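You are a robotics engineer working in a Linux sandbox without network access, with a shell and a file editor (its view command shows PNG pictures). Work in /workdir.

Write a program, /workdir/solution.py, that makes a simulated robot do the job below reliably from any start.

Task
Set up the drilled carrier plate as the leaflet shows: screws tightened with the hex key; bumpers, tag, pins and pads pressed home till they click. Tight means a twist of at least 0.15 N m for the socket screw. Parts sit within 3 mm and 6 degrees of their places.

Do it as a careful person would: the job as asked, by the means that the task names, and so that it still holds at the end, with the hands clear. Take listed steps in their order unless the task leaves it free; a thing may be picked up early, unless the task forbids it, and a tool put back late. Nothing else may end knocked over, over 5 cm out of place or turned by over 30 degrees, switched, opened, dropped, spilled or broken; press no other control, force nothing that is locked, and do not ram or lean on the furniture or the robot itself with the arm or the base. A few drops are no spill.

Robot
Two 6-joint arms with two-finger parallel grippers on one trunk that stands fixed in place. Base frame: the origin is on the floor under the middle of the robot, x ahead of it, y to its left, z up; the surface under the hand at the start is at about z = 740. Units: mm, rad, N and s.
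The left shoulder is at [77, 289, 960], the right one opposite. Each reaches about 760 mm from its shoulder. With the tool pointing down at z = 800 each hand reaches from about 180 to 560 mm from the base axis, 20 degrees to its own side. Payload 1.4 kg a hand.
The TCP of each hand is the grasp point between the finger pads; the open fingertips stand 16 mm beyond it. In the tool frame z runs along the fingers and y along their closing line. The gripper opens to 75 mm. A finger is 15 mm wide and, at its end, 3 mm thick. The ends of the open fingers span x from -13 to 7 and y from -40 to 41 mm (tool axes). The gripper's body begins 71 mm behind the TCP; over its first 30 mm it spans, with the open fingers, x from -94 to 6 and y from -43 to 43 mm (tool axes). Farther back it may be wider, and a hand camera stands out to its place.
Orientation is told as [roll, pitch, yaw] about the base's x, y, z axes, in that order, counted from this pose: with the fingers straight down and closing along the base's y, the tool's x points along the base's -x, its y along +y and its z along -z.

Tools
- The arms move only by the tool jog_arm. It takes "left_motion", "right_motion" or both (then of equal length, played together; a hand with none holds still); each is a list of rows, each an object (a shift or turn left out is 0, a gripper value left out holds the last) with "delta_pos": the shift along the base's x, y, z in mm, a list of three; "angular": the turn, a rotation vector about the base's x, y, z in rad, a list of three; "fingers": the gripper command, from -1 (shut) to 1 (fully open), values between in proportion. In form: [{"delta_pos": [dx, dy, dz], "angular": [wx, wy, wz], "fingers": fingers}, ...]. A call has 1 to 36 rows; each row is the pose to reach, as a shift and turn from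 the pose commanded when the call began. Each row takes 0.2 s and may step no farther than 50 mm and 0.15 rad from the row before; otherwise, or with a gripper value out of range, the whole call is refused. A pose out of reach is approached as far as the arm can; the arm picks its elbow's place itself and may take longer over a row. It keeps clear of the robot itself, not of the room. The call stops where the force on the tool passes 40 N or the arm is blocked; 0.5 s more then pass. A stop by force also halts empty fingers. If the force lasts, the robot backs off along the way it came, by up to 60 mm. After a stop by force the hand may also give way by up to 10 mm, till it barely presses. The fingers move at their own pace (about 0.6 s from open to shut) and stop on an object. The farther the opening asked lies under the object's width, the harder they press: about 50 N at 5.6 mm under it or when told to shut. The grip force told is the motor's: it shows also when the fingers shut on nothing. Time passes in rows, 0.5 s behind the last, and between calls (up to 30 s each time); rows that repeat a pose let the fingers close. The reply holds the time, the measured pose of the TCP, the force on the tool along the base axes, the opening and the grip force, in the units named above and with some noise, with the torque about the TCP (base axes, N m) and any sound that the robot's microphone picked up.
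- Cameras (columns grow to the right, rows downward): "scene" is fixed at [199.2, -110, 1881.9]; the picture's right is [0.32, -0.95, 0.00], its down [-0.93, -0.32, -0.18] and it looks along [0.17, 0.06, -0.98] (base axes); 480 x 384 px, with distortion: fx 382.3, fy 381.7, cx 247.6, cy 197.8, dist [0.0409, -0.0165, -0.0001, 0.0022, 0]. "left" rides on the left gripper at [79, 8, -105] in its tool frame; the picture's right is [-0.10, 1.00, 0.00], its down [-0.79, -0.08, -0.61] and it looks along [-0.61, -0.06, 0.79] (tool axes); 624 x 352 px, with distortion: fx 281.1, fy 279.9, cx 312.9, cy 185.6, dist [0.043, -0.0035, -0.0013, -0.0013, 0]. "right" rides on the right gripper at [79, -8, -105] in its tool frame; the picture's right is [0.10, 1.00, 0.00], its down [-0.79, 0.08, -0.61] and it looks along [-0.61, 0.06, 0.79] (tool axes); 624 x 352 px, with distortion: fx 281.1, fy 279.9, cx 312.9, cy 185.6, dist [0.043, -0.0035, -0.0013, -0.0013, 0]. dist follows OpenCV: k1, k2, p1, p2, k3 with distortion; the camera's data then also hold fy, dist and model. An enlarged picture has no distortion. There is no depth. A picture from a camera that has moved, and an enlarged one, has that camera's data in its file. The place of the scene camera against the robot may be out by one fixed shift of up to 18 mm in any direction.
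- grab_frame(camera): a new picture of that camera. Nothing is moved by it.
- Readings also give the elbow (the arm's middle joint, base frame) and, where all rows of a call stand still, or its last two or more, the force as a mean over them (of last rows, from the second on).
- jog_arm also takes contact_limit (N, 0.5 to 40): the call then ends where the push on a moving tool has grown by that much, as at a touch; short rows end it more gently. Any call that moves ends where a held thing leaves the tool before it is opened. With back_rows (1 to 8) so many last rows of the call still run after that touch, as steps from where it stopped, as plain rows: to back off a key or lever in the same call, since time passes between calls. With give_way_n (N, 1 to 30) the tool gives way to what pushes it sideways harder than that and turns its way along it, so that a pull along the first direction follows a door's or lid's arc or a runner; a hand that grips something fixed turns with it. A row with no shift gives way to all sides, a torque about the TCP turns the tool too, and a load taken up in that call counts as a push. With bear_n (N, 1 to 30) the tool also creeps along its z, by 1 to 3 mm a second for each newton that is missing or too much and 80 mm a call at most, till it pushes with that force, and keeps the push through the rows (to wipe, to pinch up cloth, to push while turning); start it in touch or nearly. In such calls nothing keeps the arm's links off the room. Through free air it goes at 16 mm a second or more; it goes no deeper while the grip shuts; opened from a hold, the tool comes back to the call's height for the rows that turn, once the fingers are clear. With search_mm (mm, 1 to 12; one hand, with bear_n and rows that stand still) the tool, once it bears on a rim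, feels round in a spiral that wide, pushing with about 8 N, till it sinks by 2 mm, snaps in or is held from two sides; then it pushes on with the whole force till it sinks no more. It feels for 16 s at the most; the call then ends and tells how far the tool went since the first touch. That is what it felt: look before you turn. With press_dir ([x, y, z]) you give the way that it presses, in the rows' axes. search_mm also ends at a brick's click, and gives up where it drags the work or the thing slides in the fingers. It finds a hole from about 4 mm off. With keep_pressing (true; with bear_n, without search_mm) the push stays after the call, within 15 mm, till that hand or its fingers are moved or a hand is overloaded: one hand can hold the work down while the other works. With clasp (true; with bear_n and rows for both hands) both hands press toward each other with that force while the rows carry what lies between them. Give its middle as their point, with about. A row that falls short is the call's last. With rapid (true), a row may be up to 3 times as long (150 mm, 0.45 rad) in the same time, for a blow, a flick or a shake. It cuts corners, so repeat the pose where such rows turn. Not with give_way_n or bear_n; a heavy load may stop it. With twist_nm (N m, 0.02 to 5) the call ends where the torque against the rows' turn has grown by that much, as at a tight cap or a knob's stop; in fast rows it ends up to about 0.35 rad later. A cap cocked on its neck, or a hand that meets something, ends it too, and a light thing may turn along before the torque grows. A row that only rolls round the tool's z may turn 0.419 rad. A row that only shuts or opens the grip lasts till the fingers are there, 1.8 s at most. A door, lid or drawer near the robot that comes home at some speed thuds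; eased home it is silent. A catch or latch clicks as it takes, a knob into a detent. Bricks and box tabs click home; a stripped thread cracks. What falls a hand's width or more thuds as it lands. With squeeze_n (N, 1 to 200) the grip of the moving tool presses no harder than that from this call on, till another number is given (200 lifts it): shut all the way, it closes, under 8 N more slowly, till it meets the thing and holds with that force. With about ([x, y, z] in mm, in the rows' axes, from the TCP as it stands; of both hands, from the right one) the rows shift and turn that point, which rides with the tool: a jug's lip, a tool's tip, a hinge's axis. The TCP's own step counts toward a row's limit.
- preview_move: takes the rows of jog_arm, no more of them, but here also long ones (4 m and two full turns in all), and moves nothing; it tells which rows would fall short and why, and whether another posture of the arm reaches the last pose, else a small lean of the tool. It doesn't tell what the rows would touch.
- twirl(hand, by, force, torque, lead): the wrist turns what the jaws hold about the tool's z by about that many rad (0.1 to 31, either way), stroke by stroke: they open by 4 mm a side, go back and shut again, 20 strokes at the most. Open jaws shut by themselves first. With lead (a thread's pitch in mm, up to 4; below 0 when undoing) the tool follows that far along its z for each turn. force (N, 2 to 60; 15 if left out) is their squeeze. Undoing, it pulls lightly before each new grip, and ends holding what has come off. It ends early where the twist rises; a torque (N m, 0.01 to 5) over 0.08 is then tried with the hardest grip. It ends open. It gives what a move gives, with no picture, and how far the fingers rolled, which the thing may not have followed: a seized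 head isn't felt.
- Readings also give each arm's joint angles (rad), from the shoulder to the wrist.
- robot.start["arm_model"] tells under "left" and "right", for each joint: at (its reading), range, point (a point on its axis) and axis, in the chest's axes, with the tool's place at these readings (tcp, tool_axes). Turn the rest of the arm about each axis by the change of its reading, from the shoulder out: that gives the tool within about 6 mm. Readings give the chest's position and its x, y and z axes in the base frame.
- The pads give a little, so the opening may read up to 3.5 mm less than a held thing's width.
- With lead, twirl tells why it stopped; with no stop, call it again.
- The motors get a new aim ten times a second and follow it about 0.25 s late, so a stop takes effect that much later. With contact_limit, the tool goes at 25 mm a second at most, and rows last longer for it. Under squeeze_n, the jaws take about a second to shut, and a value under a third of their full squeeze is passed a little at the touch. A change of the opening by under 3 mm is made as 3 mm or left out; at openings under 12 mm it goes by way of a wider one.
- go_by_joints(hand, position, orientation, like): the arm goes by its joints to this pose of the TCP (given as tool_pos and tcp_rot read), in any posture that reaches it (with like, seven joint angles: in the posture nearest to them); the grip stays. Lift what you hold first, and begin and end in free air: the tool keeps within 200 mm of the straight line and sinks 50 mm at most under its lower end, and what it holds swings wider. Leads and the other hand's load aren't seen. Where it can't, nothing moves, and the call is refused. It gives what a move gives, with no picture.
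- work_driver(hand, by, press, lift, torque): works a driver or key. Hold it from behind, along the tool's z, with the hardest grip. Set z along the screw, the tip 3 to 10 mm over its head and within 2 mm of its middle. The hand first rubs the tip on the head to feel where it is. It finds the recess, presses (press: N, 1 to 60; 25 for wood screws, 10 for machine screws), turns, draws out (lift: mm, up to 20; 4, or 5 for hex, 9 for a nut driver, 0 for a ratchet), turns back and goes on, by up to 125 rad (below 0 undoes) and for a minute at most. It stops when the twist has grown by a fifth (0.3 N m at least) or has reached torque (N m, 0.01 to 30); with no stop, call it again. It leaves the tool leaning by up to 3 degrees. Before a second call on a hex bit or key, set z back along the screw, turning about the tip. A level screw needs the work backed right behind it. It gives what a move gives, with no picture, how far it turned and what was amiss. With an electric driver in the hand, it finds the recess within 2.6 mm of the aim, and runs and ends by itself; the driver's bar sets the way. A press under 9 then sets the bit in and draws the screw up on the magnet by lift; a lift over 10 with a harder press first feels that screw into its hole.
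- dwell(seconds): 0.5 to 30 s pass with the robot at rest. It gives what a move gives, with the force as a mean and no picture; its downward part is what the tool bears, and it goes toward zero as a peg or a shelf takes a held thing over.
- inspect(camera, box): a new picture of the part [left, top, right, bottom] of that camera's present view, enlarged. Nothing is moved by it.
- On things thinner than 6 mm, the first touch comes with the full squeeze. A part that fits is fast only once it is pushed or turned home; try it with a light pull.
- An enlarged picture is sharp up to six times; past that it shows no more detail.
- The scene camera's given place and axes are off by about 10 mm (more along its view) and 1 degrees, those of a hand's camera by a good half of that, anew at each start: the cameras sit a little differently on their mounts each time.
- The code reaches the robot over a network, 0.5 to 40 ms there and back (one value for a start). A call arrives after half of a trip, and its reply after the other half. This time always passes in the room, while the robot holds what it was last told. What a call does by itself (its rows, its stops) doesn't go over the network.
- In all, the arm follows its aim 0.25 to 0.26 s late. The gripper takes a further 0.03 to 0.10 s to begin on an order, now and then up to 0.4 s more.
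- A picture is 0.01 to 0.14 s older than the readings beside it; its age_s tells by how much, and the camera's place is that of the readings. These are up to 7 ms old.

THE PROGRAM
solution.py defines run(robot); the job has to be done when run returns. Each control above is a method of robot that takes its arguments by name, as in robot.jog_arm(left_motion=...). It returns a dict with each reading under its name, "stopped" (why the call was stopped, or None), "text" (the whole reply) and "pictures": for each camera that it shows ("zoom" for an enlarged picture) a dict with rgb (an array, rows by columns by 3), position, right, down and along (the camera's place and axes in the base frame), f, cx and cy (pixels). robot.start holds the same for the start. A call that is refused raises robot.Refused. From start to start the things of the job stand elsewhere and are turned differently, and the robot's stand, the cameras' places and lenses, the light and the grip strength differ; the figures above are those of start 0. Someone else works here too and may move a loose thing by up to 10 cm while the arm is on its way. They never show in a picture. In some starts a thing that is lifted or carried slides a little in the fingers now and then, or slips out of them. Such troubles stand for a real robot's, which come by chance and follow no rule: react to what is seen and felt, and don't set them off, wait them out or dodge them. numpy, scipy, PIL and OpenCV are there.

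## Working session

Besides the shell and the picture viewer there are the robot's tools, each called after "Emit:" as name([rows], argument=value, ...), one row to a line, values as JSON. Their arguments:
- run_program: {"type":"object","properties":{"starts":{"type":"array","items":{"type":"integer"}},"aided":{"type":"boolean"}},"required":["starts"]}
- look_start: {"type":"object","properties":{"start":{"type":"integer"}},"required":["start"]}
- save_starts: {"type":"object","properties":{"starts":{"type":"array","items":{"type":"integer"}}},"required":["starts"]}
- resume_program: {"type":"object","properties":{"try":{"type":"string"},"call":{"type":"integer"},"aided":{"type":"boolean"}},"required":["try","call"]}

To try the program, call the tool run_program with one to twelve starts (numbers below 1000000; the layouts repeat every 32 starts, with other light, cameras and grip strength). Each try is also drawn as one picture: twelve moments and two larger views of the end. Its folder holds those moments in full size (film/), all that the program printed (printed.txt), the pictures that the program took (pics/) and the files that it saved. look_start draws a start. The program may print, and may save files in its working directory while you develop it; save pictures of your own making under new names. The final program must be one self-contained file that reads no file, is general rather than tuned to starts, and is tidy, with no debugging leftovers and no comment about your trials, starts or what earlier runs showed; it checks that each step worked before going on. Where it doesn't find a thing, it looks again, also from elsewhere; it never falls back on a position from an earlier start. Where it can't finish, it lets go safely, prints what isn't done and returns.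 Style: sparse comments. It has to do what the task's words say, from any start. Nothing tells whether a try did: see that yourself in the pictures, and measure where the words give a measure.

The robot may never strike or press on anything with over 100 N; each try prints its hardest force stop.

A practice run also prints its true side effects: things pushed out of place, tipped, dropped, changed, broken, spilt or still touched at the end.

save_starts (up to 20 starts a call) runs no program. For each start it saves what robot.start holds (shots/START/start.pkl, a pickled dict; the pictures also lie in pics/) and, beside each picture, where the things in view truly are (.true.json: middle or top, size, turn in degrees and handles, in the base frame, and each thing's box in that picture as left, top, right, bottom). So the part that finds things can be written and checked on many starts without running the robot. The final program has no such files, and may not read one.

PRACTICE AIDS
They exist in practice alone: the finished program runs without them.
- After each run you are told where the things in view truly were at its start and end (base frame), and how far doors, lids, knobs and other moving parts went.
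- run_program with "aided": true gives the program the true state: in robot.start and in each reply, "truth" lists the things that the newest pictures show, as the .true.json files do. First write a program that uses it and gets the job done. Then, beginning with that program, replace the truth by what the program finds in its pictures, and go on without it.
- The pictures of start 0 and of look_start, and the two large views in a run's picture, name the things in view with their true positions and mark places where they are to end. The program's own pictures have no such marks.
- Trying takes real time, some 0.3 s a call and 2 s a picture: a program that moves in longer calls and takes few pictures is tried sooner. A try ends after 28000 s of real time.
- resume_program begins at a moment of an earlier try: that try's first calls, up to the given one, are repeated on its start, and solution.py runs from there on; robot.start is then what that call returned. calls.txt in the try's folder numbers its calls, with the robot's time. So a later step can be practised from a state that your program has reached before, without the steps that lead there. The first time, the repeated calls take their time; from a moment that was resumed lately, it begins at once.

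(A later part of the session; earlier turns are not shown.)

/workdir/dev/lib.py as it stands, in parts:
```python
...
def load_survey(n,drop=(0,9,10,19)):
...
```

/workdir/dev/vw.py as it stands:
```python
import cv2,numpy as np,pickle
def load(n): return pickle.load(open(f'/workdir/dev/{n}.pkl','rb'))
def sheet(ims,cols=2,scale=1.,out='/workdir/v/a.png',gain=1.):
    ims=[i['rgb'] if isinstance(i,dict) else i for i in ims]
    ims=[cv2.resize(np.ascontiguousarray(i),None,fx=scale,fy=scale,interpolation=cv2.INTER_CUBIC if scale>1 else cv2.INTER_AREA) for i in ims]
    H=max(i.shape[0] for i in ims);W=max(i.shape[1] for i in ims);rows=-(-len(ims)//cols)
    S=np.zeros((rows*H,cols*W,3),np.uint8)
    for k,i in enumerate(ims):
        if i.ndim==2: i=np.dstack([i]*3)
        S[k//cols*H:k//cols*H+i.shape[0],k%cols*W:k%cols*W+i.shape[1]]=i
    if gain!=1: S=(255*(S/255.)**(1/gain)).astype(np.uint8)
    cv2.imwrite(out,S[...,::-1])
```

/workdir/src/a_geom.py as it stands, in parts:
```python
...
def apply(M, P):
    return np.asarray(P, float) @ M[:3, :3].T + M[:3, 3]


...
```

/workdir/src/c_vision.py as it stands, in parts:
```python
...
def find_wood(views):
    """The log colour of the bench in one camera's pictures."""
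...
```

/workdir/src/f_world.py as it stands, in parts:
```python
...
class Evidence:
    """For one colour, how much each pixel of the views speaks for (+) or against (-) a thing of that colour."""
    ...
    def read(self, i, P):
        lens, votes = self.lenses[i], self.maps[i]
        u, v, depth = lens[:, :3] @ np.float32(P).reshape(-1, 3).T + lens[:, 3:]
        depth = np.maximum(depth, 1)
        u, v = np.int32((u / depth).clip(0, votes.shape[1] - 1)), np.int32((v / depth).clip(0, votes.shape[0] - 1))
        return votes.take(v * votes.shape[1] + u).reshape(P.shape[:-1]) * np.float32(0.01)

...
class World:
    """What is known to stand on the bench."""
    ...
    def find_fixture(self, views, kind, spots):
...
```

```bash
cd /workdir; cat src/d_arm.py
```

```text
# ---------------------------------------------------------------- arms

class Trouble(Exception):
    """A step did not work."""


BASES = {'left': np.array([60.0, 300, 960]), 'right': np.array([60.0, -300, 960])}
UPPER_ARM, FOREARM, FOREARM_RISE = 264.0, np.hypot(245, 60), np.arctan2(60, 245)
JOINT_LOW = np.array([-2.0, -1.536, -1.12, -3.107, -1.536, -2.06])
JOINT_HIGH = np.array([2.0, 2.059, 1.483, -0.035, 1.536, 2.06])
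JOINT_AXES = (2, 1, 1, 1, 0, 2)
STIFFNESS = np.array([80.0, 80, 80, 10, 10, 10])
FRICTION_LAG = np.array([2.5, 5, 5, 6, 3, 2.5]) / 1000
LINK_MASSES = ((1.47, (0, 0, 132)), (0.98, (122, 0, 54)), (0.47, (0, 0, -55)), (0.4, (0, 0, -5)), (0.6, (0, 0, -80)))
FLANGE = frame(DOWN, (-44, 0, -166.3))
# Doubt of the reading errors: joint offsets, flex under gravity, twist of the base, twist of the tool.
ERROR_DOUBT = np.r_[[0.04] * 6, [0.004] * 4, 5, 5, 6, 0.012, 0.012, 0.002, 1.5, 1.5, 1.5, 0.01, 0.01, 0.01]


def links(q):
    frames = [frame(rz(q[0]))]
    for R, p in ((ry(q[1]), (20, 0, 0)), (ry(q[2]), (0, 0, 264)), (ry(q[3]), (245, 0, 60)), (rx(q[4]), (0, 0, -74)),
                 (rz(q[5]), (0, 0, 0))):
        frames.append(frames[-1] @ frame(R, p))
    return frames


def forward(q):
    return links(q)[-1] @ FLANGE


def backward(M):
    """Joint angles for one tool pose or a stack of them, counted from the arm's base."""
    x, z = M[..., :3, 0], M[..., :3, 2]
    w = M[..., :3, 3] - 166.3 * z - 44 * x
    yaw = np.arctan2(w[..., 1], w[..., 0])
    out = np.stack([np.cos(yaw), np.sin(yaw), 0 * yaw], -1)
    side = np.arcsin(np.clip(z[..., 1] * out[..., 0] - z[..., 0] * out[..., 1], -1, 1))
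    tilt = np.arctan2((z * out).sum(-1), -z[..., 2])
    r, h = np.hypot(w[..., 0], w[..., 1]) - 20 - 74 * np.sin(tilt), w[..., 2] + 74 * np.cos(tilt)
    d = np.hypot(r, h)
    shoulder = np.pi / 2 - np.arctan2(h, r) - np.arccos(np.clip((UPPER_ARM ** 2 + d * d - FOREARM ** 2) / (2 * UPPER_ARM * d), -1, 1))
    elbow = np.pi / 2 + FOREARM_RISE - np.arccos(np.clip((UPPER_ARM ** 2 + FOREARM ** 2 - d * d) / (2 * UPPER_ARM * FOREARM), -1, 1))
    ahead = out * np.cos(tilt)[..., None] + EZ * np.sin(tilt)[..., None]
    roll = np.arctan2(-(M[..., :3, 1] * ahead).sum(-1), -(x * ahead).sum(-1))
    return np.stack([yaw, shoulder, elbow, -tilt - shoulder - elbow, side, roll], -1)


def joint_slack(q):
    return np.minimum(q - JOINT_LOW, JOINT_HIGH - q).min(-1)


def joint_torques(q, point, force, torque=(0, 0, 0), upto=6):
    return np.array([(np.cross(point - F[:3, 3], force) / 1000 + torque) @ F[:3, a] * (j < upto)
                     for j, (F, a) in enumerate(zip(links(q), JOINT_AXES))])


def gravity_torques(q):
    frames = links(q)
    moment, mass, torques = np.zeros(3), 0.0, []
    for j in range(5, 0, -1):
        m, p = LINK_MASSES[j - 1]
        moment, mass = moment + m * apply(frames[j], p), mass + m
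        lever, axis = moment - mass * frames[j][:3, 3], frames[j][:3, JOINT_AXES[j]]
        torques.append(9.81e-3 * (lever[0] * axis[1] - lever[1] * axis[0]))
    return np.array(torques[:0:-1])


def between(A, B, s):
    return frame(rot(s * rotvec(B[:3, :3] @ A[:3, :3].T)) @ A[:3, :3], (1 - s) * A[:3, 3] + s * B[:3, 3])


def gap(A, B):
    return norm(A[:3, 3] - B[:3, 3]), norm(rotvec(A[:3, :3] @ B[:3, :3].T))


class Link:
    """The robot, with its latest readings."""

    def __init__(self, robot):
        self.robot, self.reply, self.heard = robot, robot.start, ''

    def call(self, name, **arguments):
        try:
            reply = getattr(self.robot, name)(**arguments)
        except self.robot.Refused as refusal:
            raise Trouble(f'{name} was refused: {refusal}')
        if 'left_tool_pos' in reply:
            self.reply = reply
        self.heard += reply['text'].lower()
        return reply


class Arm:
    """One arm. Poses are true ones in the base frame; joint angles are as the motors read them."""

    def __init__(self, link, name):
        self.link, self.name, self.base = link, name, BASES[name]
        self.sent = self.reading()
        self.first = View(link.reply['pictures'][name])
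        self.eye = self.mount = inv(self.sent) @ self.first.told
        self.errors, self.local = np.zeros(len(ERROR_DOUBT)), np.eye(4)
        self.goal, self.bias = self.joints(), np.zeros(6)
        self.sightings = []
        self.held = self.grip = None
        self.wood = None

    def reading(self):
        reply = self.link.reply
        return frame(Rotation.from_euler('xyz', reply[self.name + '_tcp_rot']).as_matrix() @ DOWN, reply[self.name + '_tool_pos'])

    def joints(self):
        return backward(shift(-self.base) @ self.reading())

    def width(self):
        return self.link.reply[self.name + '_grip_width']

    def hand(self):
        return make_hand(round(self.width() * 2) / 2)

    def model(self, q, errors, torques=None):
        flex = errors[6:10] * (gravity_torques(q) if torques is None else torques)
        return shift(self.base) @ twist(errors[10:16]) @ forward(q + errors[:6] + np.r_[0, flex, 0]) @ twist(errors[16:])

    def pose(self, q=None):
        return self.local @ self.model(self.joints() if q is None else q, self.errors)

    def rough(self, M):
        """Joint angles for a pose or a stack of poses, leaving out the flex."""
        root = self.local @ shift(self.base) @ twist(self.errors[10:16])
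        return backward(inv(root) @ M @ inv(twist(self.errors[16:]))) - self.errors[:6]

    def solve(self, M):
        q = rough = self.rough(M)
        for _ in range(2):
            q = rough - np.r_[0, self.errors[6:10] * gravity_torques(q), 0]
        return q

    def aimed(self, radius, z, bearing, tilt, roll=0.0):
        return frame(rz(bearing) @ ry(-tilt) @ rz(roll) @ DOWN, self.base * (1, 1, 0) + rz(bearing) @ (radius, 0, z))

    def play(self, joints, width=None, **options):
        for start in range(0, len(joints), 36):
            poses = [shift(self.base) @ forward(q) for q in joints[start:start + 36]]
            rows = [{'delta_pos': (M[:3, 3] - self.sent[:3, 3]).tolist(),
                     'angular': rotvec(M[:3, :3] @ self.sent[:3, :3].T).tolist()} for M in poses]
            if width is not None:
                rows[0]['fingers'] = float(np.clip(width / 37.5 - 1, -1, 1))
            reply = self.link.call('jog_arm', **{self.name + '_motion': rows}, **options)
            self.sent = poses[-1]
            if reply['stopped']:
                self.resync()
                raise Trouble(reply['stopped'])

    def resync(self):
        self.sent, self.goal, self.bias = self.reading(), self.joints(), np.zeros(6)

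    def glide(self, path, step=35.0, turn=0.12, rest=1, width=None, **options):
        """Command the joints along a path, easing in and out."""
        path = np.array([backward(shift(-self.base) @ self.sent), *path])
        fine = np.vstack([path[:1]] + [np.linspace(a, b, int(abs(b - a).max() / 0.1) + 2)[1:] for a, b in zip(path, path[1:])])
        poses = [forward(q) for q in fine]
        cost = [max(d / step, a / turn, abs(j).max() / (1.5 * turn), 1e-6)
                for (d, a), j in zip(map(gap, poses, poses[1:]), np.diff(fine, axis=0))]
        along = np.r_[0, np.cumsum(cost)]
        pace = np.ones(1)
        while pace.sum() < along[-1]:
            count = np.arange(len(pace) + 1)
            pace = np.minimum(1, 0.4 * (1 + np.minimum(count, count[::-1])))
        marks = np.cumsum(pace) / pace.sum() * along[-1]
        rows = np.stack([np.interp(marks, along, column) for column in fine.T], 1)
        self.play([*rows, *[rows[-1]] * rest], width, **options)

    def follow(self, path, **options):
        lag = FRICTION_LAG * np.tanh((path[-1] - (path[-2] if len(path) > 1 else self.goal)) / 0.004)
        self.bias = lag * 0.8
        self.glide([q + self.bias for q in path], **options)
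        self.goal = path[-1]

    def line(self, M, step=20.0, **options):
        start = self.pose(self.goal)
        distance, turn = gap(start, M)
        count = int(max(distance / 10, turn / 0.06)) + 1
        path = [self.solve(between(start, M, (i + 1) / count)) for i in range(count)]
        if joint_slack(np.array(path)).min() < 0:
            raise Trouble('a straight move leaves the reach of the arm')
        self.follow(path, step=step, **options)

    def settle(self, M, tolerance=0.5, point=(0, 0, 0), tries=6):
        """Trim the command until this point of the tool stands where pose M puts it."""
        goal = self.solve(M)
        moved = abs(goal - self.goal).max() > 0.012
        self.goal = goal
        for attempt in range(tries):
            now = self.pose()
            miss = (apply(now, point) - apply(M, point)) * (1, 1, 0.6)
            if norm(miss) < tolerance and gap(now, M)[1] < 0.012 * max(1, 2 * tolerance):
                return True
            if attempt or not moved:
                self.bias = np.clip(self.bias + 0.6 * (goal - self.joints()), -0.06, 0.06)
            self.glide([goal + self.bias], step=10)
        return False

    def bear(self, M, force, point, torque=(0, 0, 0), step=15.0, **options):
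        """Aim at pose M and add the joint offsets that make this point of the tool push with the force."""
        self.goal = self.solve(M)
        push = joint_torques(self.goal, apply(forward(self.goal), point), force, np.array(torque)) / STIFFNESS
        aim = np.clip(self.goal + self.bias + push, JOINT_LOW + 0.02, JOINT_HIGH - 0.02)
        self.glide([aim], step=step, turn=0.08, **options)

    def fingers(self, width, squeeze=200):
        self.play([backward(shift(-self.base) @ self.sent)], width, squeeze_n=squeeze)

    def look(self, points=None, least=104):
        """A picture, enlarged to the given points of the room if any."""
        if points is None:
            view = View(self.link.call('grab_frame', camera=self.name)['pictures'][self.name])
        else:
            seen = apply(inv(self.pose() @ self.eye), points)
            seen = np.c_[(seen[:, :2] / np.maximum(seen[:, 2:], 10)).clip(-1.3, 1.3), np.ones(len(seen))]
            uv = cv2.projectPoints(seen, np.zeros(3), np.zeros(3), *self.first.lens)[0][:, 0].clip(0, self.first.size)
            size = self.first.size * min(1, max(least / self.first.size[0], (np.ptp(uv, axis=0) / self.first.size).max()))
            corner = ((uv.min(0) + uv.max(0) - size) / 2).clip(0, self.first.size - size)
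            view = View(self.link.call('inspect', camera=self.name, box=[int(v) for v in (*corner, *(corner + size))])['pictures']['zoom'])
        view.joints = backward(shift(-self.base) @ view.told @ inv(self.mount))
        view.arm, view.hand = self, self.hand()
        self.place(view)
        return view

    def place(self, view):
        view.tool = self.pose(view.joints)
        view.pose = view.tool @ self.eye

    def find_fingers(self):
        """Measure where the camera sits on the gripper, from the fingers in its picture."""
        view, hand = self.look(), self.hand()
        rough = max((fit(hand, shift(self.mount[:3, 2] * d), [(view, self.mount)], [5, 5, 5, 0.01, 0.01, 0.01], self.mount)
                     for d in (-12, 0, 12)), key=lambda f: f.score)
        if rough.score < 0.65:
            return False
        self.eye = inv(rough.pose) @ self.mount
        shots = [(self.look(apply(self.pose(), box(-5, 5, y - 8, y + 8, -28, 22))), self.mount) for y in (-40, 40)]
        fine = fit(hand, rough.pose, shots + [(view, self.mount)], [1.5, 1.5, 1.5, 0.008, 0.008, 0.008], search=False)
        self.eye = inv(fine.pose) @ self.mount
        return fine.score > 0.62

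    def viewing(self, spot, R, distance, ray=(0, -0.25, 1)):
        """The tool pose of orientation R from which the camera sees the spot along this ray."""
        camera = frame(R) @ self.eye
        return frame(R, spot - camera[:3, 3] - distance * camera[:3, :3] @ unit(ray))

    def add_sighting(self, view, found, pivot):
        doubt = 3 * found.cov + np.diag(np.square([0.4, 0.4, 0.4, 0.003, 0.003, 0.003]))
        self.sightings.append((view.joints, gravity_torques(view.joints), inv(view.pose) @ found.pose @ pivot, inv(pivot),
                               np.linalg.inv(np.linalg.cholesky(doubt))))

    def misfit(self, errors, plate):
        misses = []
        for q, torques, seen, pivot, weight in self.sightings:
            D = pivot @ inv(plate) @ self.model(q, errors, torques) @ self.eye @ seen
            miss = weight @ np.r_[D[:3, 3], (D - D.T)[(2, 0, 1), (1, 2, 0)] / 2]
            misses.append(miss / (1 + miss @ miss / 30) ** 0.25 if len(self.sightings) > 3 else miss)
        return np.concatenate(misses + [errors / ERROR_DOUBT])


def calibrate(arms, plate, fixed=False):
    """Fit the arms' reading errors, and unless fixed the plate's place, to all sightings of the plate."""
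    count = len(ERROR_DOUBT)

    def moved(x):
        return plate if fixed else plate @ frame(rz(x[-1]), (x[-3], x[-2], 0))

    def misfit(x):
        return np.concatenate([arm.misfit(x[i * count:(i + 1) * count], moved(x)) for i, arm in enumerate(arms)] + [x[-3:] / 50])

    scale = np.r_[np.tile(ERROR_DOUBT, len(arms)), 10, 10, 0.03]
    x = least_squares(misfit, np.r_[np.concatenate([arm.errors for arm in arms]), 0, 0, 0], x_scale=scale, max_nfev=5).x
    for i, arm in enumerate(arms):
        arm.errors, arm.local = x[i * count:(i + 1) * count], np.eye(4)
    return moved(x)
```

```bash
cd /workdir; cat src/f_world.py; cat dev/lib.py; cat dev/t27.py; cat dev/ex5.py
```

```text
# ---------------------------------------------------------------- finding the things

class Thing:
    def __init__(self, kind, pose):
        self.kind, self.pose, self.shape = kind, pose, kind.shape
        self.home = False

    def middle(self):
        return apply(self.pose, self.shape.middle)


def placed(kind, x):
    """Rotations and origins for rows of x: the middle's place, the yaw and the tilt."""
    R = Rotation.from_euler('ZY', x[:, 3:]).as_matrix()
    return R, x[:, :3] - R @ kind.shape.middle


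class Evidence:
    """For one colour, how much each pixel of the views speaks for (+) or against (-) a thing of that colour."""

    def __init__(self, world, views, colour, known):
        self.views, self.maps, self.lenses = views, [], []
        taken = np.max([COLOURS[name] for name in (colour, 'black', 'green', 'orange', 'brass', 'red')], axis=0)
        table = np.int8(100 * (COLOURS[colour] + taken - 1)) | 1
        for view in views:
            votes = table.take(view.tones)
            votes[world.blind(view, colour, known)] = 0
            self.maps.append(np.pad(votes, 1))
            K = np.array([[view.f[0], 0, view.c[0] + 1.5], [0, view.f[1], view.c[1] + 1.5], [0, 0, 1]])
            self.lenses.append(np.float32(K @ inv(view.pose)[:3]))

    def read(self, i, P):
        lens, votes = self.lenses[i], self.maps[i]
        u, v, depth = lens[:, :3] @ np.float32(P).reshape(-1, 3).T + lens[:, 3:]
        depth = np.maximum(depth, 1)
        u, v = np.int32((u / depth).clip(0, votes.shape[1] - 1)), np.int32((v / depth).clip(0, votes.shape[0] - 1))
        return votes.take(v * votes.shape[1] + u).reshape(P.shape[:-1]) * np.float32(0.01)

    def mean(self, P):
        votes = np.array([self.read(i, P) for i in range(len(self.views))])
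        return votes.sum(0) / ((votes != 0).sum(0) + 0.5)

    def rate(self, kind, x, chosen):
        """The area of outline that speaks for each guess, and the area that can be judged at all."""
        R, origin = placed(kind, x)
        middles, normals = kind.shape.skin
        P = np.float32(middles @ R.transpose(0, 2, 1) + origin[:, None])
        gain, area = np.zeros((2, len(x)))
        for i in chosen:
            ray = self.views[i].pose[:3, 3] - x[:, :3]
            facing = np.maximum((unit(ray)[:, None] @ R)[:, 0] @ normals.T, 0) * np.minimum(1, 350 / norm(ray, axis=1))[:, None] ** 2
            votes = self.read(i, P)
            gain, area = gain + (facing * votes).sum(1), area + (facing * (votes != 0)).sum(1)
        return gain, area

    def near(self, point, most=9):
        around = point + box(-12, 12, -12, 12, 0, 20)
        worth = [np.mean(self.read(i, around) != 0) / norm(view.pose[:3, 3] - point) for i, view in enumerate(self.views)]
        return [i for i in np.argsort(worth)[::-1][:most] if worth[i] > 0]

    def search(self, kind, x, spread, chosen, rounds=6, count=50):
        rng, spread = np.random.default_rng(0), np.array(spread, float)
        for _ in range(rounds):
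            tries = x + spread * rng.standard_normal((count, 5))
            tries[0] = x
            gain, area = self.rate(kind, tries, chosen)
            order = np.argsort(-gain)
            x = tries[order[0]]
            off = tries[order[:7]] - x
            off[:, 3] = wrap(off[:, 3])
            spread = np.minimum(spread, 0.7 * np.sqrt(np.mean(off ** 2, axis=0)) + 0.25 * spread)
        return gain[order[0]], area[order[0]], x

    def explain(self, thing):
        for view, votes in zip(self.views, self.maps):
            votes[np.pad(view.outline(thing.shape, thing.pose, 2), 1) & (votes > 0)] = 0


class World:
    """What is known to stand on the bench."""

    def __init__(self, plate, views):
        self.plate, self.things, self.bench = plate, [], None
        grid = np.mgrid[100:1100:10, -900:900:10, TABLE:TABLE + 1].transpose(1, 2, 3, 0)[:, :, 0]
        wood = np.uint8(Evidence(self, views, 'wood', []).mean(grid) > 0.2)
        _, labels, stats, _ = cv2.connectedComponentsWithStats(cv2.morphologyEx(wood, cv2.MORPH_OPEN, np.ones((3, 3), np.uint8)))
        top = apply(inv(plate), grid[np.isin(labels, 1 + np.flatnonzero(stats[1:, 4] > 300))])
        low, high = np.percentile(top, (0.2, 99.8), axis=0)
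        self.bench = Thing(Kind('bench', 'wood', 1, Shape().add_solid(box(low[0] - 5, high[0] + 5, low[1] - 5, high[1] + 5, -1, 0))),
                           level(plate, TABLE))
        for kind in (LEAFLET, TRAY, RACK, BLOCK):
            self.things += self.find_fixture(views, kind, top[::7] @ plate[:3, :3].T + plate[:3, 3])

    def all(self, *kinds):
        return [thing for thing in self.things if thing.kind in kinds]

    def floor(self, P):
        z = np.full(P.shape[:-1], TABLE)
        for shape, pose, top in [(PLATE, self.plate, PLATE_TOP)] + [(thing.shape, thing.pose, TABLE + thing.kind.height - (thing.kind is TRAY))
                                                                    for thing in self.all(TRAY, RACK, BLOCK)]:
            z[shape.distance(apply(inv(pose), P * (1, 1, 0) + (0, 0, top - 3))) < 0] = top
        return z

    def blind(self, view, colour, known):
        """The pixels that say nothing about a loose thing of this colour."""
        mask = view.outline(view.hand, view.tool, 1.5)
        if self.bench and colour != 'red':
            mask |= ~view.outline(self.bench.shape, self.bench.pose)
        if colour in ('steel', 'pale', 'red', 'wood'):
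            mask |= view.outline(PLATE, self.plate, 4)
        for thing in known:
            if thing.kind in (LEAFLET, KEY) or thing.kind.colour == colour:
                mask |= view.outline(thing.shape, thing.pose, 6 if thing.kind is LEAFLET else 2.5)
        return mask

    def find_fixture(self, views, kind, spots):
        evidence = Evidence(self, views, kind.colour, self.things)
        z = TABLE + kind.height / 2
        spots = spots[np.argsort(-evidence.mean(spots * (1, 1, 0) + (0, 0, min(z, TABLE + 30))))[:len(spots) // 5]]
        x = np.c_[spots[:, :2], np.tile((z, heading(self.plate[:3, 0]), 0), (len(spots), 1))]
        x = x[np.argmax(evidence.rate(kind, x, range(0, len(views), 2))[0])]
        gain, area, x = evidence.search(kind, x, (15, 15, 0, 0.25, 0), range(len(views)), 8)
        if gain < 0.35 * area or area < 2000:
            return []
        R, origin = placed(kind, x[None])
        return [Thing(kind, frame(R[0], origin[0]))]

    def guesses(self, evidence, kind, seed):
        """The best way for such a thing to rest near the seed: gain, judged area, place, views."""
        chosen, options = evidence.near(seed), []
        floors = np.unique(self.floor(seed + box(-9, 9, -9, 9, 0, 0)))
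        for tilt in kind.rests:
            lift = -((kind.corners - kind.shape.middle) @ ry(tilt)[2]).min()
            for z in [*floors, *(floors[floors > TABLE + 15] - kind.stub if tilt == 0 and kind.stub else [])]:
                turn = 0 if kind.round and np.sin(tilt) < 0.01 else 2
                reach = 6 + 0.3 * kind.height * np.sin(tilt)
                found = evidence.search(kind, np.r_[seed[:2], z + lift, 0, tilt], (reach, reach, 0, turn, 0), chosen, 4, 30 + 50 * turn)
                if found[0] > 0.05 * found[1]:
                    options += [evidence.search(kind, found[2] + (0, 0, 0, flip, 0), (2.5, 2.5, 0, 0.1 * turn, 0), chosen, 4, 30)
                                for flip in (0, np.pi)[:1 + turn]]
        best = max(options, key=lambda found: found[0], default=None)
        if best and kind.height > 30 and best[0] < 0.7 * best[1]:
            leaning = evidence.search(kind, np.r_[best[2][:4], 0.9], (8, 8, 6, 2, 0.5), chosen, 9, 150)
            best = leaning if leaning[0] > 1.15 * best[0] else best
        return [(*best, chosen, kind)] if best else []

    def detect(self, views, kinds, known, around=None, reach=np.inf):
        """The things of these kinds, all of one colour, that the views show apart from the known ones; the surest first."""
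        evidence = Evidence(self, views, kinds[0].colour, known)
        low, high = self.bench.kind.corners.min(0), self.bench.kind.corners.max(0)
        grid = apply(self.bench.pose, np.mgrid[low[0]:high[0]:4, low[1]:high[1]:4, 0:1].transpose(1, 2, 3, 0)[:, :, 0])
        inside = np.ones(grid.shape[:2], bool) if around is None else norm(grid[..., :2] - around[:2], axis=2) < reach
        grid[inside, 2] = self.floor(grid[inside])
        heat = np.full(inside.shape, -1, np.float32)
        heat[inside] = np.max([evidence.mean(grid[inside] + (0, 0, z)) for z in ((5, 16) if KEY not in kinds else (8, 57))], axis=0)
        heat = cv2.GaussianBlur(heat, (0, 0), 0.7)
        options = []
        for _ in range(4 * sum(kind.count for kind in kinds) + 2):
            peak = np.unravel_index(np.argmax(heat), heat.shape)
            if heat[peak] < 0:
                break
            heat[norm(grid[..., :2] - grid[peak][:2], axis=2) < 22] = -1
            options += [option for kind in kinds for option in self.guesses(evidence, kind, grid[peak])]
        found = []
        while options:
            gain, area, x, chosen, kind = options.pop(int(np.argmax([option[0] for option in options])))
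            spare = kind.count - sum(thing.kind is kind for thing in known + found)
            if spare > 0 and gain > 0.3 * area and area > 0.1 * min(len(views), 3) * norm(kind.shape.skin[1], axis=1).sum():
                R, origin = placed(kind, x[None])
                found.append(Thing(kind, frame(R[0], origin[0])))
                found[-1].fill = gain / area
                evidence.explain(found[-1])
                options = [(evidence.rate(kind, x[None], chosen)[0][0], area, x, chosen, kind) for _, area, x, chosen, kind in options]
        return found

    def find_missing(self, views, kinds=(KEY, *PARTS)):
        for colour in dict.fromkeys(kind.colour for kind in kinds):
            missing = [kind for kind in kinds if kind.colour == colour and len(self.all(kind)) < kind.count]
            if missing:
                self.things += self.detect(views, missing, self.things)
import glob,os,pickle,time,json,sys
for _f in sorted(glob.glob('/workdir/src/*.py')): exec(compile(open(_f).read(),_f,'exec'))
from vw import sheet,load
np.set_printoptions(precision=2,suppress=True,linewidth=200)
def draw(view,C,items,scale=2,blockers=(),im=None,crop=None):
    if im is None: im=cv2.resize((255*(view.rgb/255.)**.7).astype('u1'),None,fx=scale,fy=scale,interpolation=cv2.INTER_CUBIC)
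    for it in items:
        sh,M=it[:2];col=it[2] if len(it)>2 else (255,0,255)
        rows=visible_edges(sh,M,view,C,blockers)
        for u in (view.project(apply(inv(C)@M,rows[:,:3]))+.5)*scale-.5: cv2.circle(im,(int(u[0]*16),int(u[1]*16)),12,col,-1,cv2.LINE_AA,4)
    return im
def readtool(r,h): return frame(Rotation.from_euler('xyz',r[h+'_tcp_rot']).as_matrix()@DOWN,r[h+'_tool_pos'])
class FakeRobot:
    class Refused(Exception): pass
    def __init__(s,n): s.start=pickle.load(open(f'/workdir/shots/{n%32}/start.pkl','rb'))
def load_survey(n,drop=(0,9,10,19)):
    d=pickle.load(open(f'/workdir/dev/sv/{n}.pkl','rb'));link=Link(FakeRobot(n));arms=[Arm(link,h) for h in BASES];views=[]
    for a in arms: a.eye,a.mount=d['eye'][a.name]
    for i,v in enumerate(d['views']):
        if i in drop: continue
        T=v['told'];w=View(dict(rgb=v['rgb'],f=v['f'][0],fy=v['f'][1],cx=v['c'][0]+.5,cy=v['c'][1]+.5,dist=v['dist'],right=T[:3,0],down=T[:3,1],along=T[:3,2],position=T[:3,3]));w.joints,w.tag,w.name=v['joints'],v['tag'],v['name'];w.arm=arms[v['name']=='right'];w.hand=make_hand(75.);w.arm.place(w);views.append(w)
    if "errors" in d and len(d["errors"][0])==len(ERROR_DOUBT):
        for a,e in zip(arms,d['errors']): a.errors=e
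        for w in views: w.arm.place(w)
    return arms,views,d
def truth(n):
    T=[]
    for c in ('scene','left','right'):
        for t in json.load(open(f'/workdir/shots/{n%32}/pics/000_{c}.true.json'))['things']:
            if not any(u['name']==t['name'] and u['centre']==t['centre'] for u in T): T.append(t)
    return T
LAYOUTS=[n for n in range(32) if os.path.exists(f'/workdir/dev/sv/{n}.pkl')]
def ortho(views,plate,z,x0,x1,y0,y1,res,grid=50):
    X,Y=np.meshgrid(np.arange(x1,x0,-1/res),np.arange(y1,y0,-1/res),indexing='ij')
    P=apply(plate,np.stack([X,Y,0*X+z-768],-1));out=np.zeros((*X.shape,3),'u1');best=np.zeros(X.shape)
    for v in views:
        Q=apply(inv(v.pose),P);uv=v.project(Q);m=np.zeros(v.size[::-1],'u1')
        for h in v.hand.hulls[:5]: cv2.fillConvexPoly(m,cv2.convexHull(v.project(apply(inv(v.pose)@v.tool,h)).astype('i4')),1)
        m=cv2.dilate(m,np.ones((9,9),'u1'))
        d=P-v.pose[:3,3];w=(-d[...,2]/norm(d,axis=-1))*(Q[...,2]>20)*v.inside(uv,2)*(1-cv2.remap(m,uv.astype('f4'),None,cv2.INTER_NEAREST))
        k=w>best;best[k]=w[k];out[k]=cv2.remap(v.rgb,uv.astype('f4'),None,cv2.INTER_CUBIC)[k]
    for g in range(-1000,1000,grid):
        L=14 if g%(2*grid)==0 else 6
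        cv2.line(out,(0,int((x1-g)*res)),(L,int((x1-g)*res)),(255,255,0));cv2.line(out,(int((y1-g)*res),0),(int((y1-g)*res),L),(255,255,0))
        if L>6:
            cv2.putText(out,str(g),(16,int((x1-g)*res)+4),0,.4,(255,255,0));cv2.putText(out,str(g),(int((y1-g)*res)-12,26),0,.4,(255,255,0))
    return out
TRUE={'end guide':GUIDE,'socket screw':SCREW,'round data tag':TAG,'corner bumper':BUMPER,'thin locating pin':THIN_PIN,'thick locating pin':THICK_PIN,'short rest post':SHORT_POST,'tall rest post':TALL_POST,'rest pad':PAD}
def gauge(plate): return plate@inv(shift(*(plate[:2,3]/50).round()*50,768))
def mask_of(v,items,solid=None):
    m=np.zeros(v.size[::-1],'u1')
    for sh,M in items:
        for h in sh.hulls[:solid]:
            P=apply(inv(v.pose)@M,h)
            if P[:,2].min()>5: cv2.fillConvexPoly(m,cv2.convexHull((v.project(P).clip(-3000,3000)*8).astype('i4')),1,8,3)
    return m
from lib import *
for n in [int(a) for a in sys.argv[1:]] or LAYOUTS:
    arms,views,d=load_survey(n);plate=d['plate'];t0=time.time()
    for a in arms: a.wood=find_wood([v for v in views if v.arm is a][:8])
    W=World(plate,views);t1=time.time();W.find_missing(views);G=inv(gauge(plate));msg=[];errs=[]
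    for t in truth(n):
        k=TRUE[t['name']];c=[(norm(apply(G,x.middle())-t['centre']),i,x) for i,x in enumerate(W.all(k))]
        if not c or min(c)[0]>8: msg.append(f"MISS {k.name} {t['centre']} {min(c)[0] if c else 0:.0f}");continue
        e,_,x=min(c);errs.append(e);tilt=np.degrees(angle(x.pose[:3,2],EZ))
        if abs(tilt-t['tilt'])>9: msg.append(f"tilt {k.name} {tilt:.0f}/{t['tilt']}")
        if k is GUIDE and abs(wrap(heading((G@x.pose)[:3,0])-np.radians(t['yaw'])))>.15: msg.append(f"yaw {np.degrees(heading((G@x.pose)[:3,0])):.0f}/{t['yaw']}")
    msg+=[f'count {k.name} {len(W.all(k))}' for k in (LEAFLET,TRAY,RACK,BLOCK,KEY,*PARTS) if len(W.all(k))!=k.count]
    low=min((x.fill,x.kind.name) for x in W.things if hasattr(x,'fill'))
    print(n,f'{t1-t0:.0f}+{time.time()-t1:.0f}s err {np.mean(errs):.1f}/{max(errs):.1f} low {low[0]:.2f} {low[1]}',W.bench.kind.corners[[0,4],:2].ravel().round(),msg,flush=True)
    pickle.dump([(x.kind.name,x.pose) for x in W.things],open(f'sv/things{n}.pkl','wb'))
    if len(sys.argv)==2: sheet([draw(v,v.pose,[(x.shape,x.pose) for x in W.things],1.5,[(v.hand,v.tool,1)]) for v in (views[0],views[2],views[9],views[14])],2)
exec(open('/workdir/dev/lib.py').read())
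def viewing(arm,spot,R,distance,ray=(0,-.25,1)):
    C=frame(R)@arm.eye
    return frame(R,spot-C[:3,3]-distance*C[:3,:3]@unit(ray))
def on_level(view,uv,z):
    d=view.rays(uv)@view.pose[:3,:3].T
    return view.pose[:3,3]+d*((z-view.pose[2,3])/np.minimum(d[...,2],-.05))[...,None]
def find_plate(views):
    guesses=[]
    for view in views:
        r,g,b=view.blurred(1).transpose(2,0,1)+3
        n,labels,stats,_=cv2.connectedComponentsWithStats(((g<.5*r)&(b<.5*r)&(b>.65*g)&(r>25)).astype('u1'))
        for i in np.flatnonzero(stats[:,4]>60)[1:]:
            P=on_level(view,np.argwhere(labels==i)[:,::-1],764)
            (x,y),size,turn=cv2.minAreaRect(P[:,:2].astype('f4'))
            if 120<max(size)<270 and min(size)<22:
                guesses.append((abs(max(size)-200)+norm(view.pose[:2,3]-(x,y))/10,view,x,y,np.radians(turn+90*(size[0]>size[1]))))
    best=None
    for _,view,x,y,yaw in sorted(guesses,key=lambda g:g[0])[:4]:
        for flip in (0,np.pi):
            M=frame(rz(yaw+flip),(x,y,764))@shift(82,0,0)
            for sigma in ([12,12,12,.05,.05,.03],[4,4,4,.02,.02,.01]):
                f=fit(PLATE,M,[(view,view.pose)],sigma,view.pose if 0 else M@shift(-82,0,0),[(view.hand,view.tool,2)]);M=f.pose
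            f.view=view
            if f.count>150 and (best is None or f.score>best.score): best=f
    return best
def run(robot):
    n=os.getcwd().split('start')[-1]
    link=Link(robot);arms=[Arm(link,h) for h in BASES];views=[]
    park=lambda a:a.solve(a.aimed(270,1010,np.sign(a.base[1])*1.0,0))
    out={}
    for a in arms:
        a.follow([park(a)],rest=2);ok=a.find_fingers();out[a.name]=ok
    for a in arms:
        s=np.sign(a.base[1])
        for r,z,tilt,bs in ((290,960,-.35,(.85,.42,0,-.42,-.85)),(430,950,.12,(-.8,-.4,0,.4,.8))):
            for b in bs:
                a.follow([a.solve(a.aimed(r,z,s*b,tilt))],rest=2,step=45)
                v=a.look();v.tag='survey';views.append(v)
        a.follow([park(a)])
    f=find_plate(views)
    print('fingers',out,'plate',f and (f.score,f.pose[:3,3],heading(f.pose[:3,0])))
    if f:
        plate=frame(rz(heading(f.pose[:3,0])),(*f.pose[:2,3],764))
        rng=np.random.default_rng(0)
        for a in arms:
            cands=[]
            for _ in range(400):
                spot=apply(plate,(0,rng.uniform(-90,90),0))
                R=rz(heading(spot-a.base))@ry(-rng.uniform(-.3,.6))@rx(rng.uniform(-.3,.3))@rz(rng.uniform(-1.2,1.2))@DOWN
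                M=viewing(a,spot,R,rng.uniform(250,330));q=a.rough(M)
                if joint_slack(q)>.2 and 900<M[2,3]<990 and 250<M[0,3]<plate[0,3]+30 and M[1,3]*np.sign(a.base[1])>-130 and (M@a.eye)[0,3]>200: cands.append(q)
            cands=np.array(cands);picks=[np.median(cands,0)]
            for _ in range(8): picks.append(cands[np.argmax(np.min([norm((cands-p)*(1.5,1,1,1,1,.6),axis=1) for p in picks],0))])
            picks=picks[1:]
            while picks:
                q=picks.pop(int(np.argmin([abs(p-a.goal).max() for p in picks])))
                a.follow([q],rest=2,step=45);v=a.look();v.tag='cal';views.append(v)
            a.follow([park(a)])
    for v in views: v.blurs={};v.name=v.arm.name;v.width=None;del v.arm,v.hand
    pickle.dump(dict(views=[v.__dict__ for v in views],eye={a.name:(a.eye,a.mount) for a in arms},t=link.reply['t']),open(f'/workdir/dev/sv/{n}.pkl','wb'))
    print('t',link.reply['t'],'cpu',time.process_time())
```

```bash
cd /workdir/dev; export OMP_NUM_THREADS=1 OPENBLAS_NUM_THREADS=1; cat vw.py; cat > t28.py <<'E'
from lib import *
n=int(sys.argv[1]);arms,views,d=load_survey(n);plate=d['plate']
for a in arms: a.wood=find_wood([v for v in views if v.arm is a][:8])
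W=World(plate,views)
ims=[]
for v in [views[int(i)] for i in sys.argv[3:]]:
    e=Evidence(W,[v],sys.argv[2],W.things);m=e.maps[0][1:-1,1:-1].astype(int)
    ims+=[v.rgb,np.dstack([(-m).clip(0)*2,m.clip(0)*2,(m==0)*200]).astype('u1')]
sheet(ims,2)
E
python3 t28.py 4 blue 0 1 14
```

```text
import cv2,numpy as np,pickle
def load(n): return pickle.load(open(f'/workdir/dev/{n}.pkl','rb'))
def sheet(ims,cols=2,scale=1.,out='/workdir/v/a.png',gain=1.):
    ims=[i['rgb'] if isinstance(i,dict) else i for i in ims]
    ims=[cv2.resize(np.ascontiguousarray(i),None,fx=scale,fy=scale,interpolation=cv2.INTER_CUBIC if scale>1 else cv2.INTER_AREA) for i in ims]
    H=max(i.shape[0] for i in ims);W=max(i.shape[1] for i in ims);rows=-(-len(ims)//cols)
    S=np.zeros((rows*H,cols*W,3),np.uint8)
    for k,i in enumerate(ims):
        if i.ndim==2: i=np.dstack([i]*3)
        S[k//cols*H:k//cols*H+i.shape[0],k%cols*W:k%cols*W+i.shape[1]]=i
    if gain!=1: S=(255*(S/255.)**(1/gain)).astype(np.uint8)
    cv2.imwrite(out,S[...,::-1])
```

View /workdir/v/a.png

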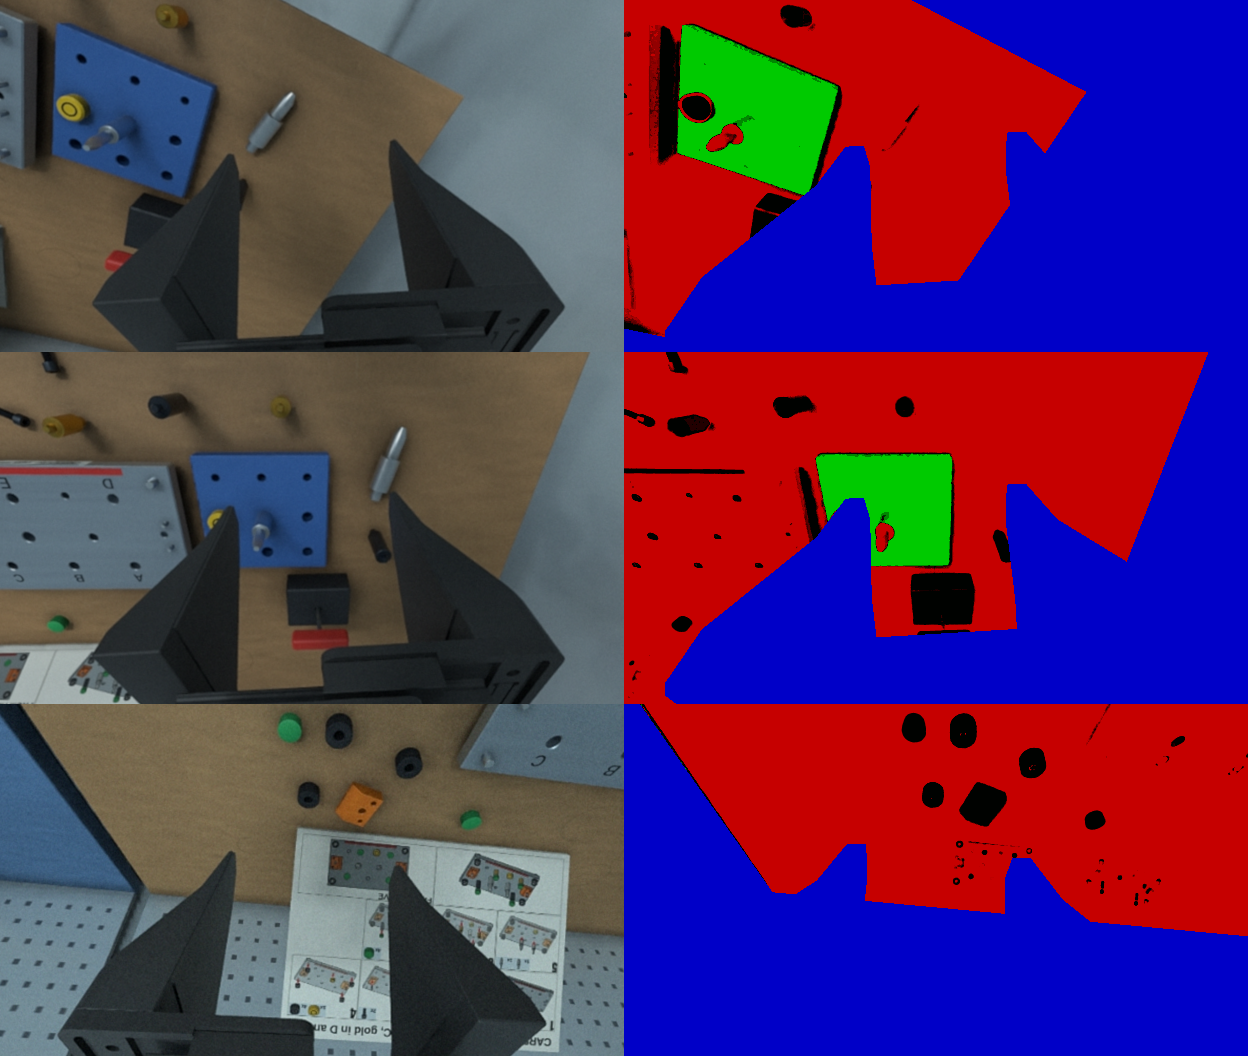

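```bash
cd /workdir; export OMP_NUM_THREADS=1 OPENBLAS_NUM_THREADS=1; python3 - <<'E'
p='src/f_world.py';s=open(p).read()
s=s.replace("""            self.things += self.find_fixture(views, kind, top[::7] @ plate[:3, :3].T + plate[:3, 3])
""","""            self.things += self.find_fixture(views, kind)

    def grid(self, step):
        low, high = self.bench.kind.corners.min(0), self.bench.kind.corners.max(0)
        return apply(self.bench.pose, np.mgrid[low[0]:high[0]:step, low[1]:high[1]:step, 0:1].transpose(1, 2, 3, 0)[:, :, 0])
""")
s=s.replace("""    def find_fixture(self, views, kind, spots):
        evidence = Evidence(self, views, kind.colour, self.things)
""","""    def find_fixture(self, views, kind):
        evidence, spots = Evidence(self, views, kind.colour, self.things), self.grid(22).reshape(-1, 3)
""")
s=s.replace("""        low, high = self.bench.kind.corners.min(0), self.bench.kind.corners.max(0)
        grid = apply(self.bench.pose, np.mgrid[low[0]:high[0]:4, low[1]:high[1]:4, 0:1].transpose(1, 2, 3, 0)[:, :, 0])
        inside =""","""        grid = self.grid(4)
        inside =""")
open(p,'w').write(s)
E
cd dev; python3 t27.py 4
```

```text
4 2+26s err 1.6/3.0 low 0.58 gold post [-213. -617.  481.  607.] ['MISS thin pin [429.0, 256.0, 792.0] 13', 'MISS thick pin [363.0, 406.0, 752.0] 197']
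```

View /workdir/v/a.png

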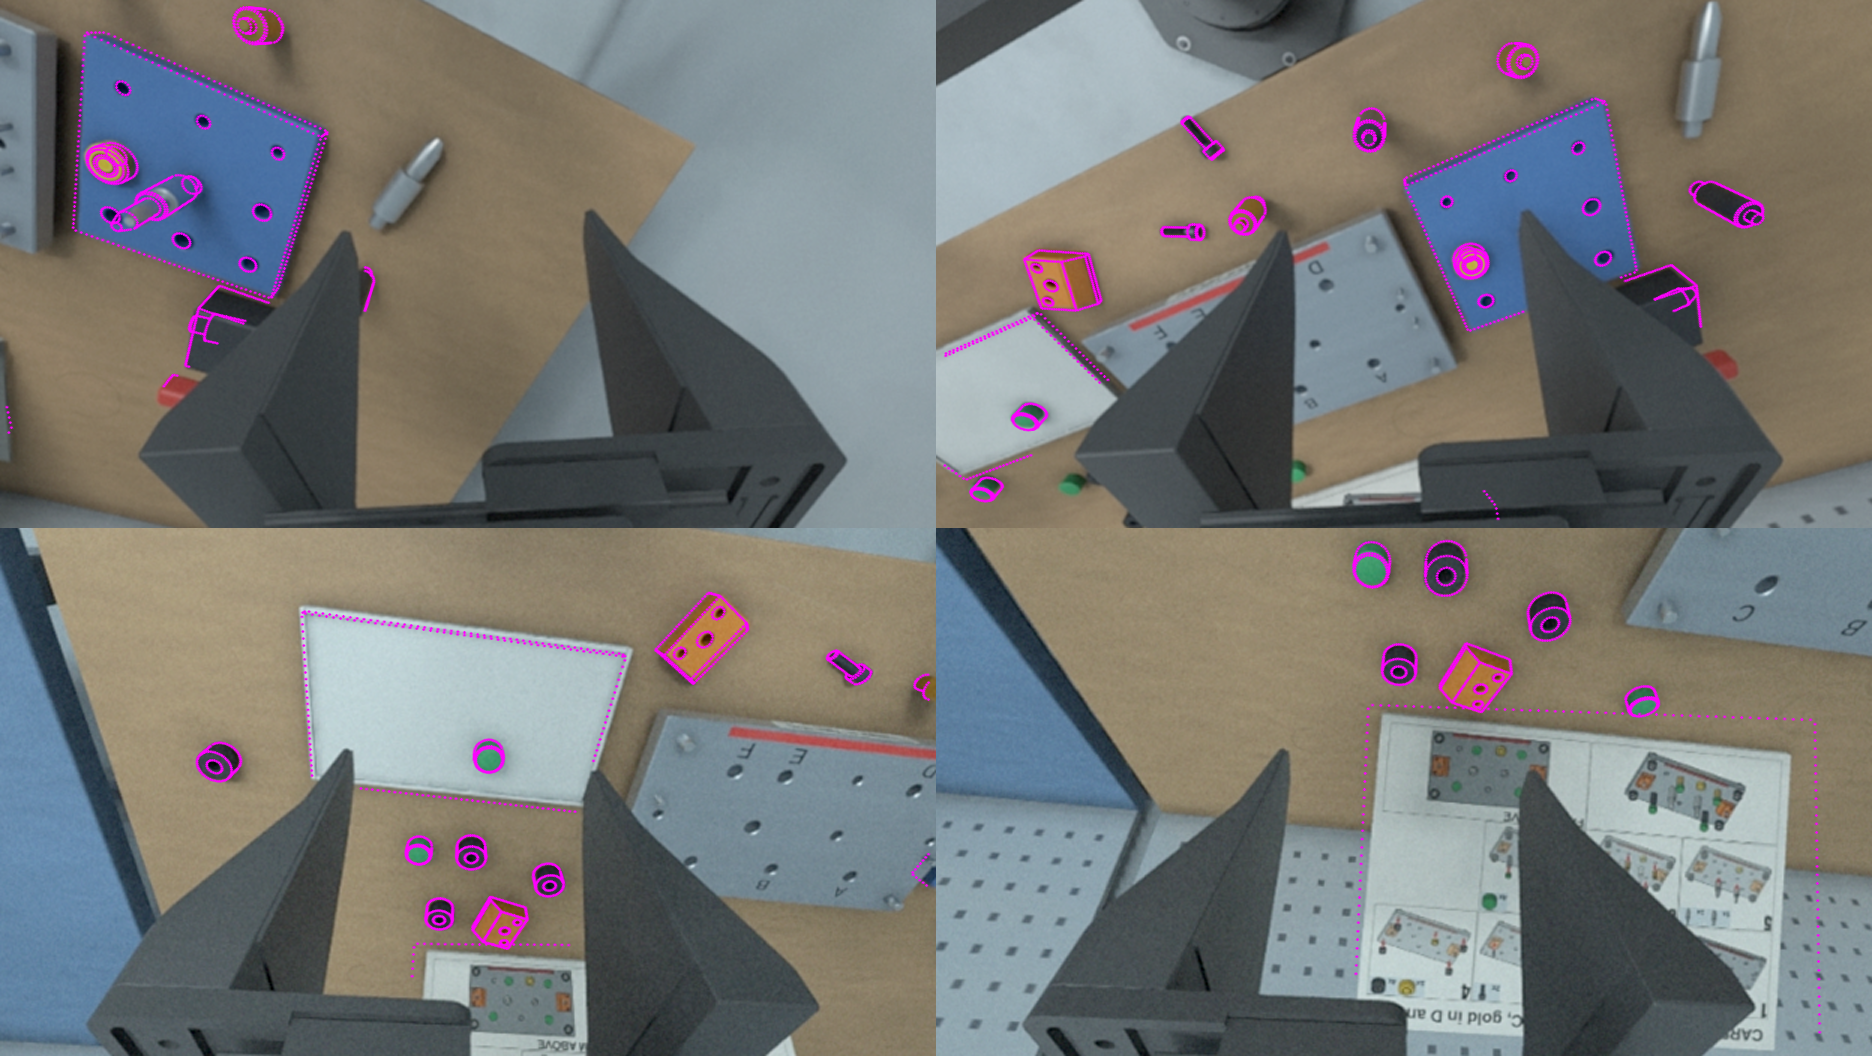

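```bash
cd /workdir/dev; export OMP_NUM_THREADS=1 OPENBLAS_NUM_THREADS=1; cat > t28.py <<'E'
from lib import *
n=int(sys.argv[1]);arms,views,d=load_survey(n);plate=d['plate']
for a in arms: a.wood=find_wood([v for v in views if v.arm is a][:8])
W=World(plate,views)
ims=[]
for c,i in [a.split(':') for a in sys.argv[2:]]:
    v=views[int(i)]
    e=Evidence(W,[v],c,W.things);m=e.maps[0][1:-1,1:-1].astype(int)
    ims+=[v.rgb,np.dstack([(-m).clip(0)*2,m.clip(0)*2,(m==0)*200]).astype('u1')]
sheet(ims,2)
E
python3 t28.py 4 steel:0 steel:2 red:1 red:6
```

```text
(no output)
```

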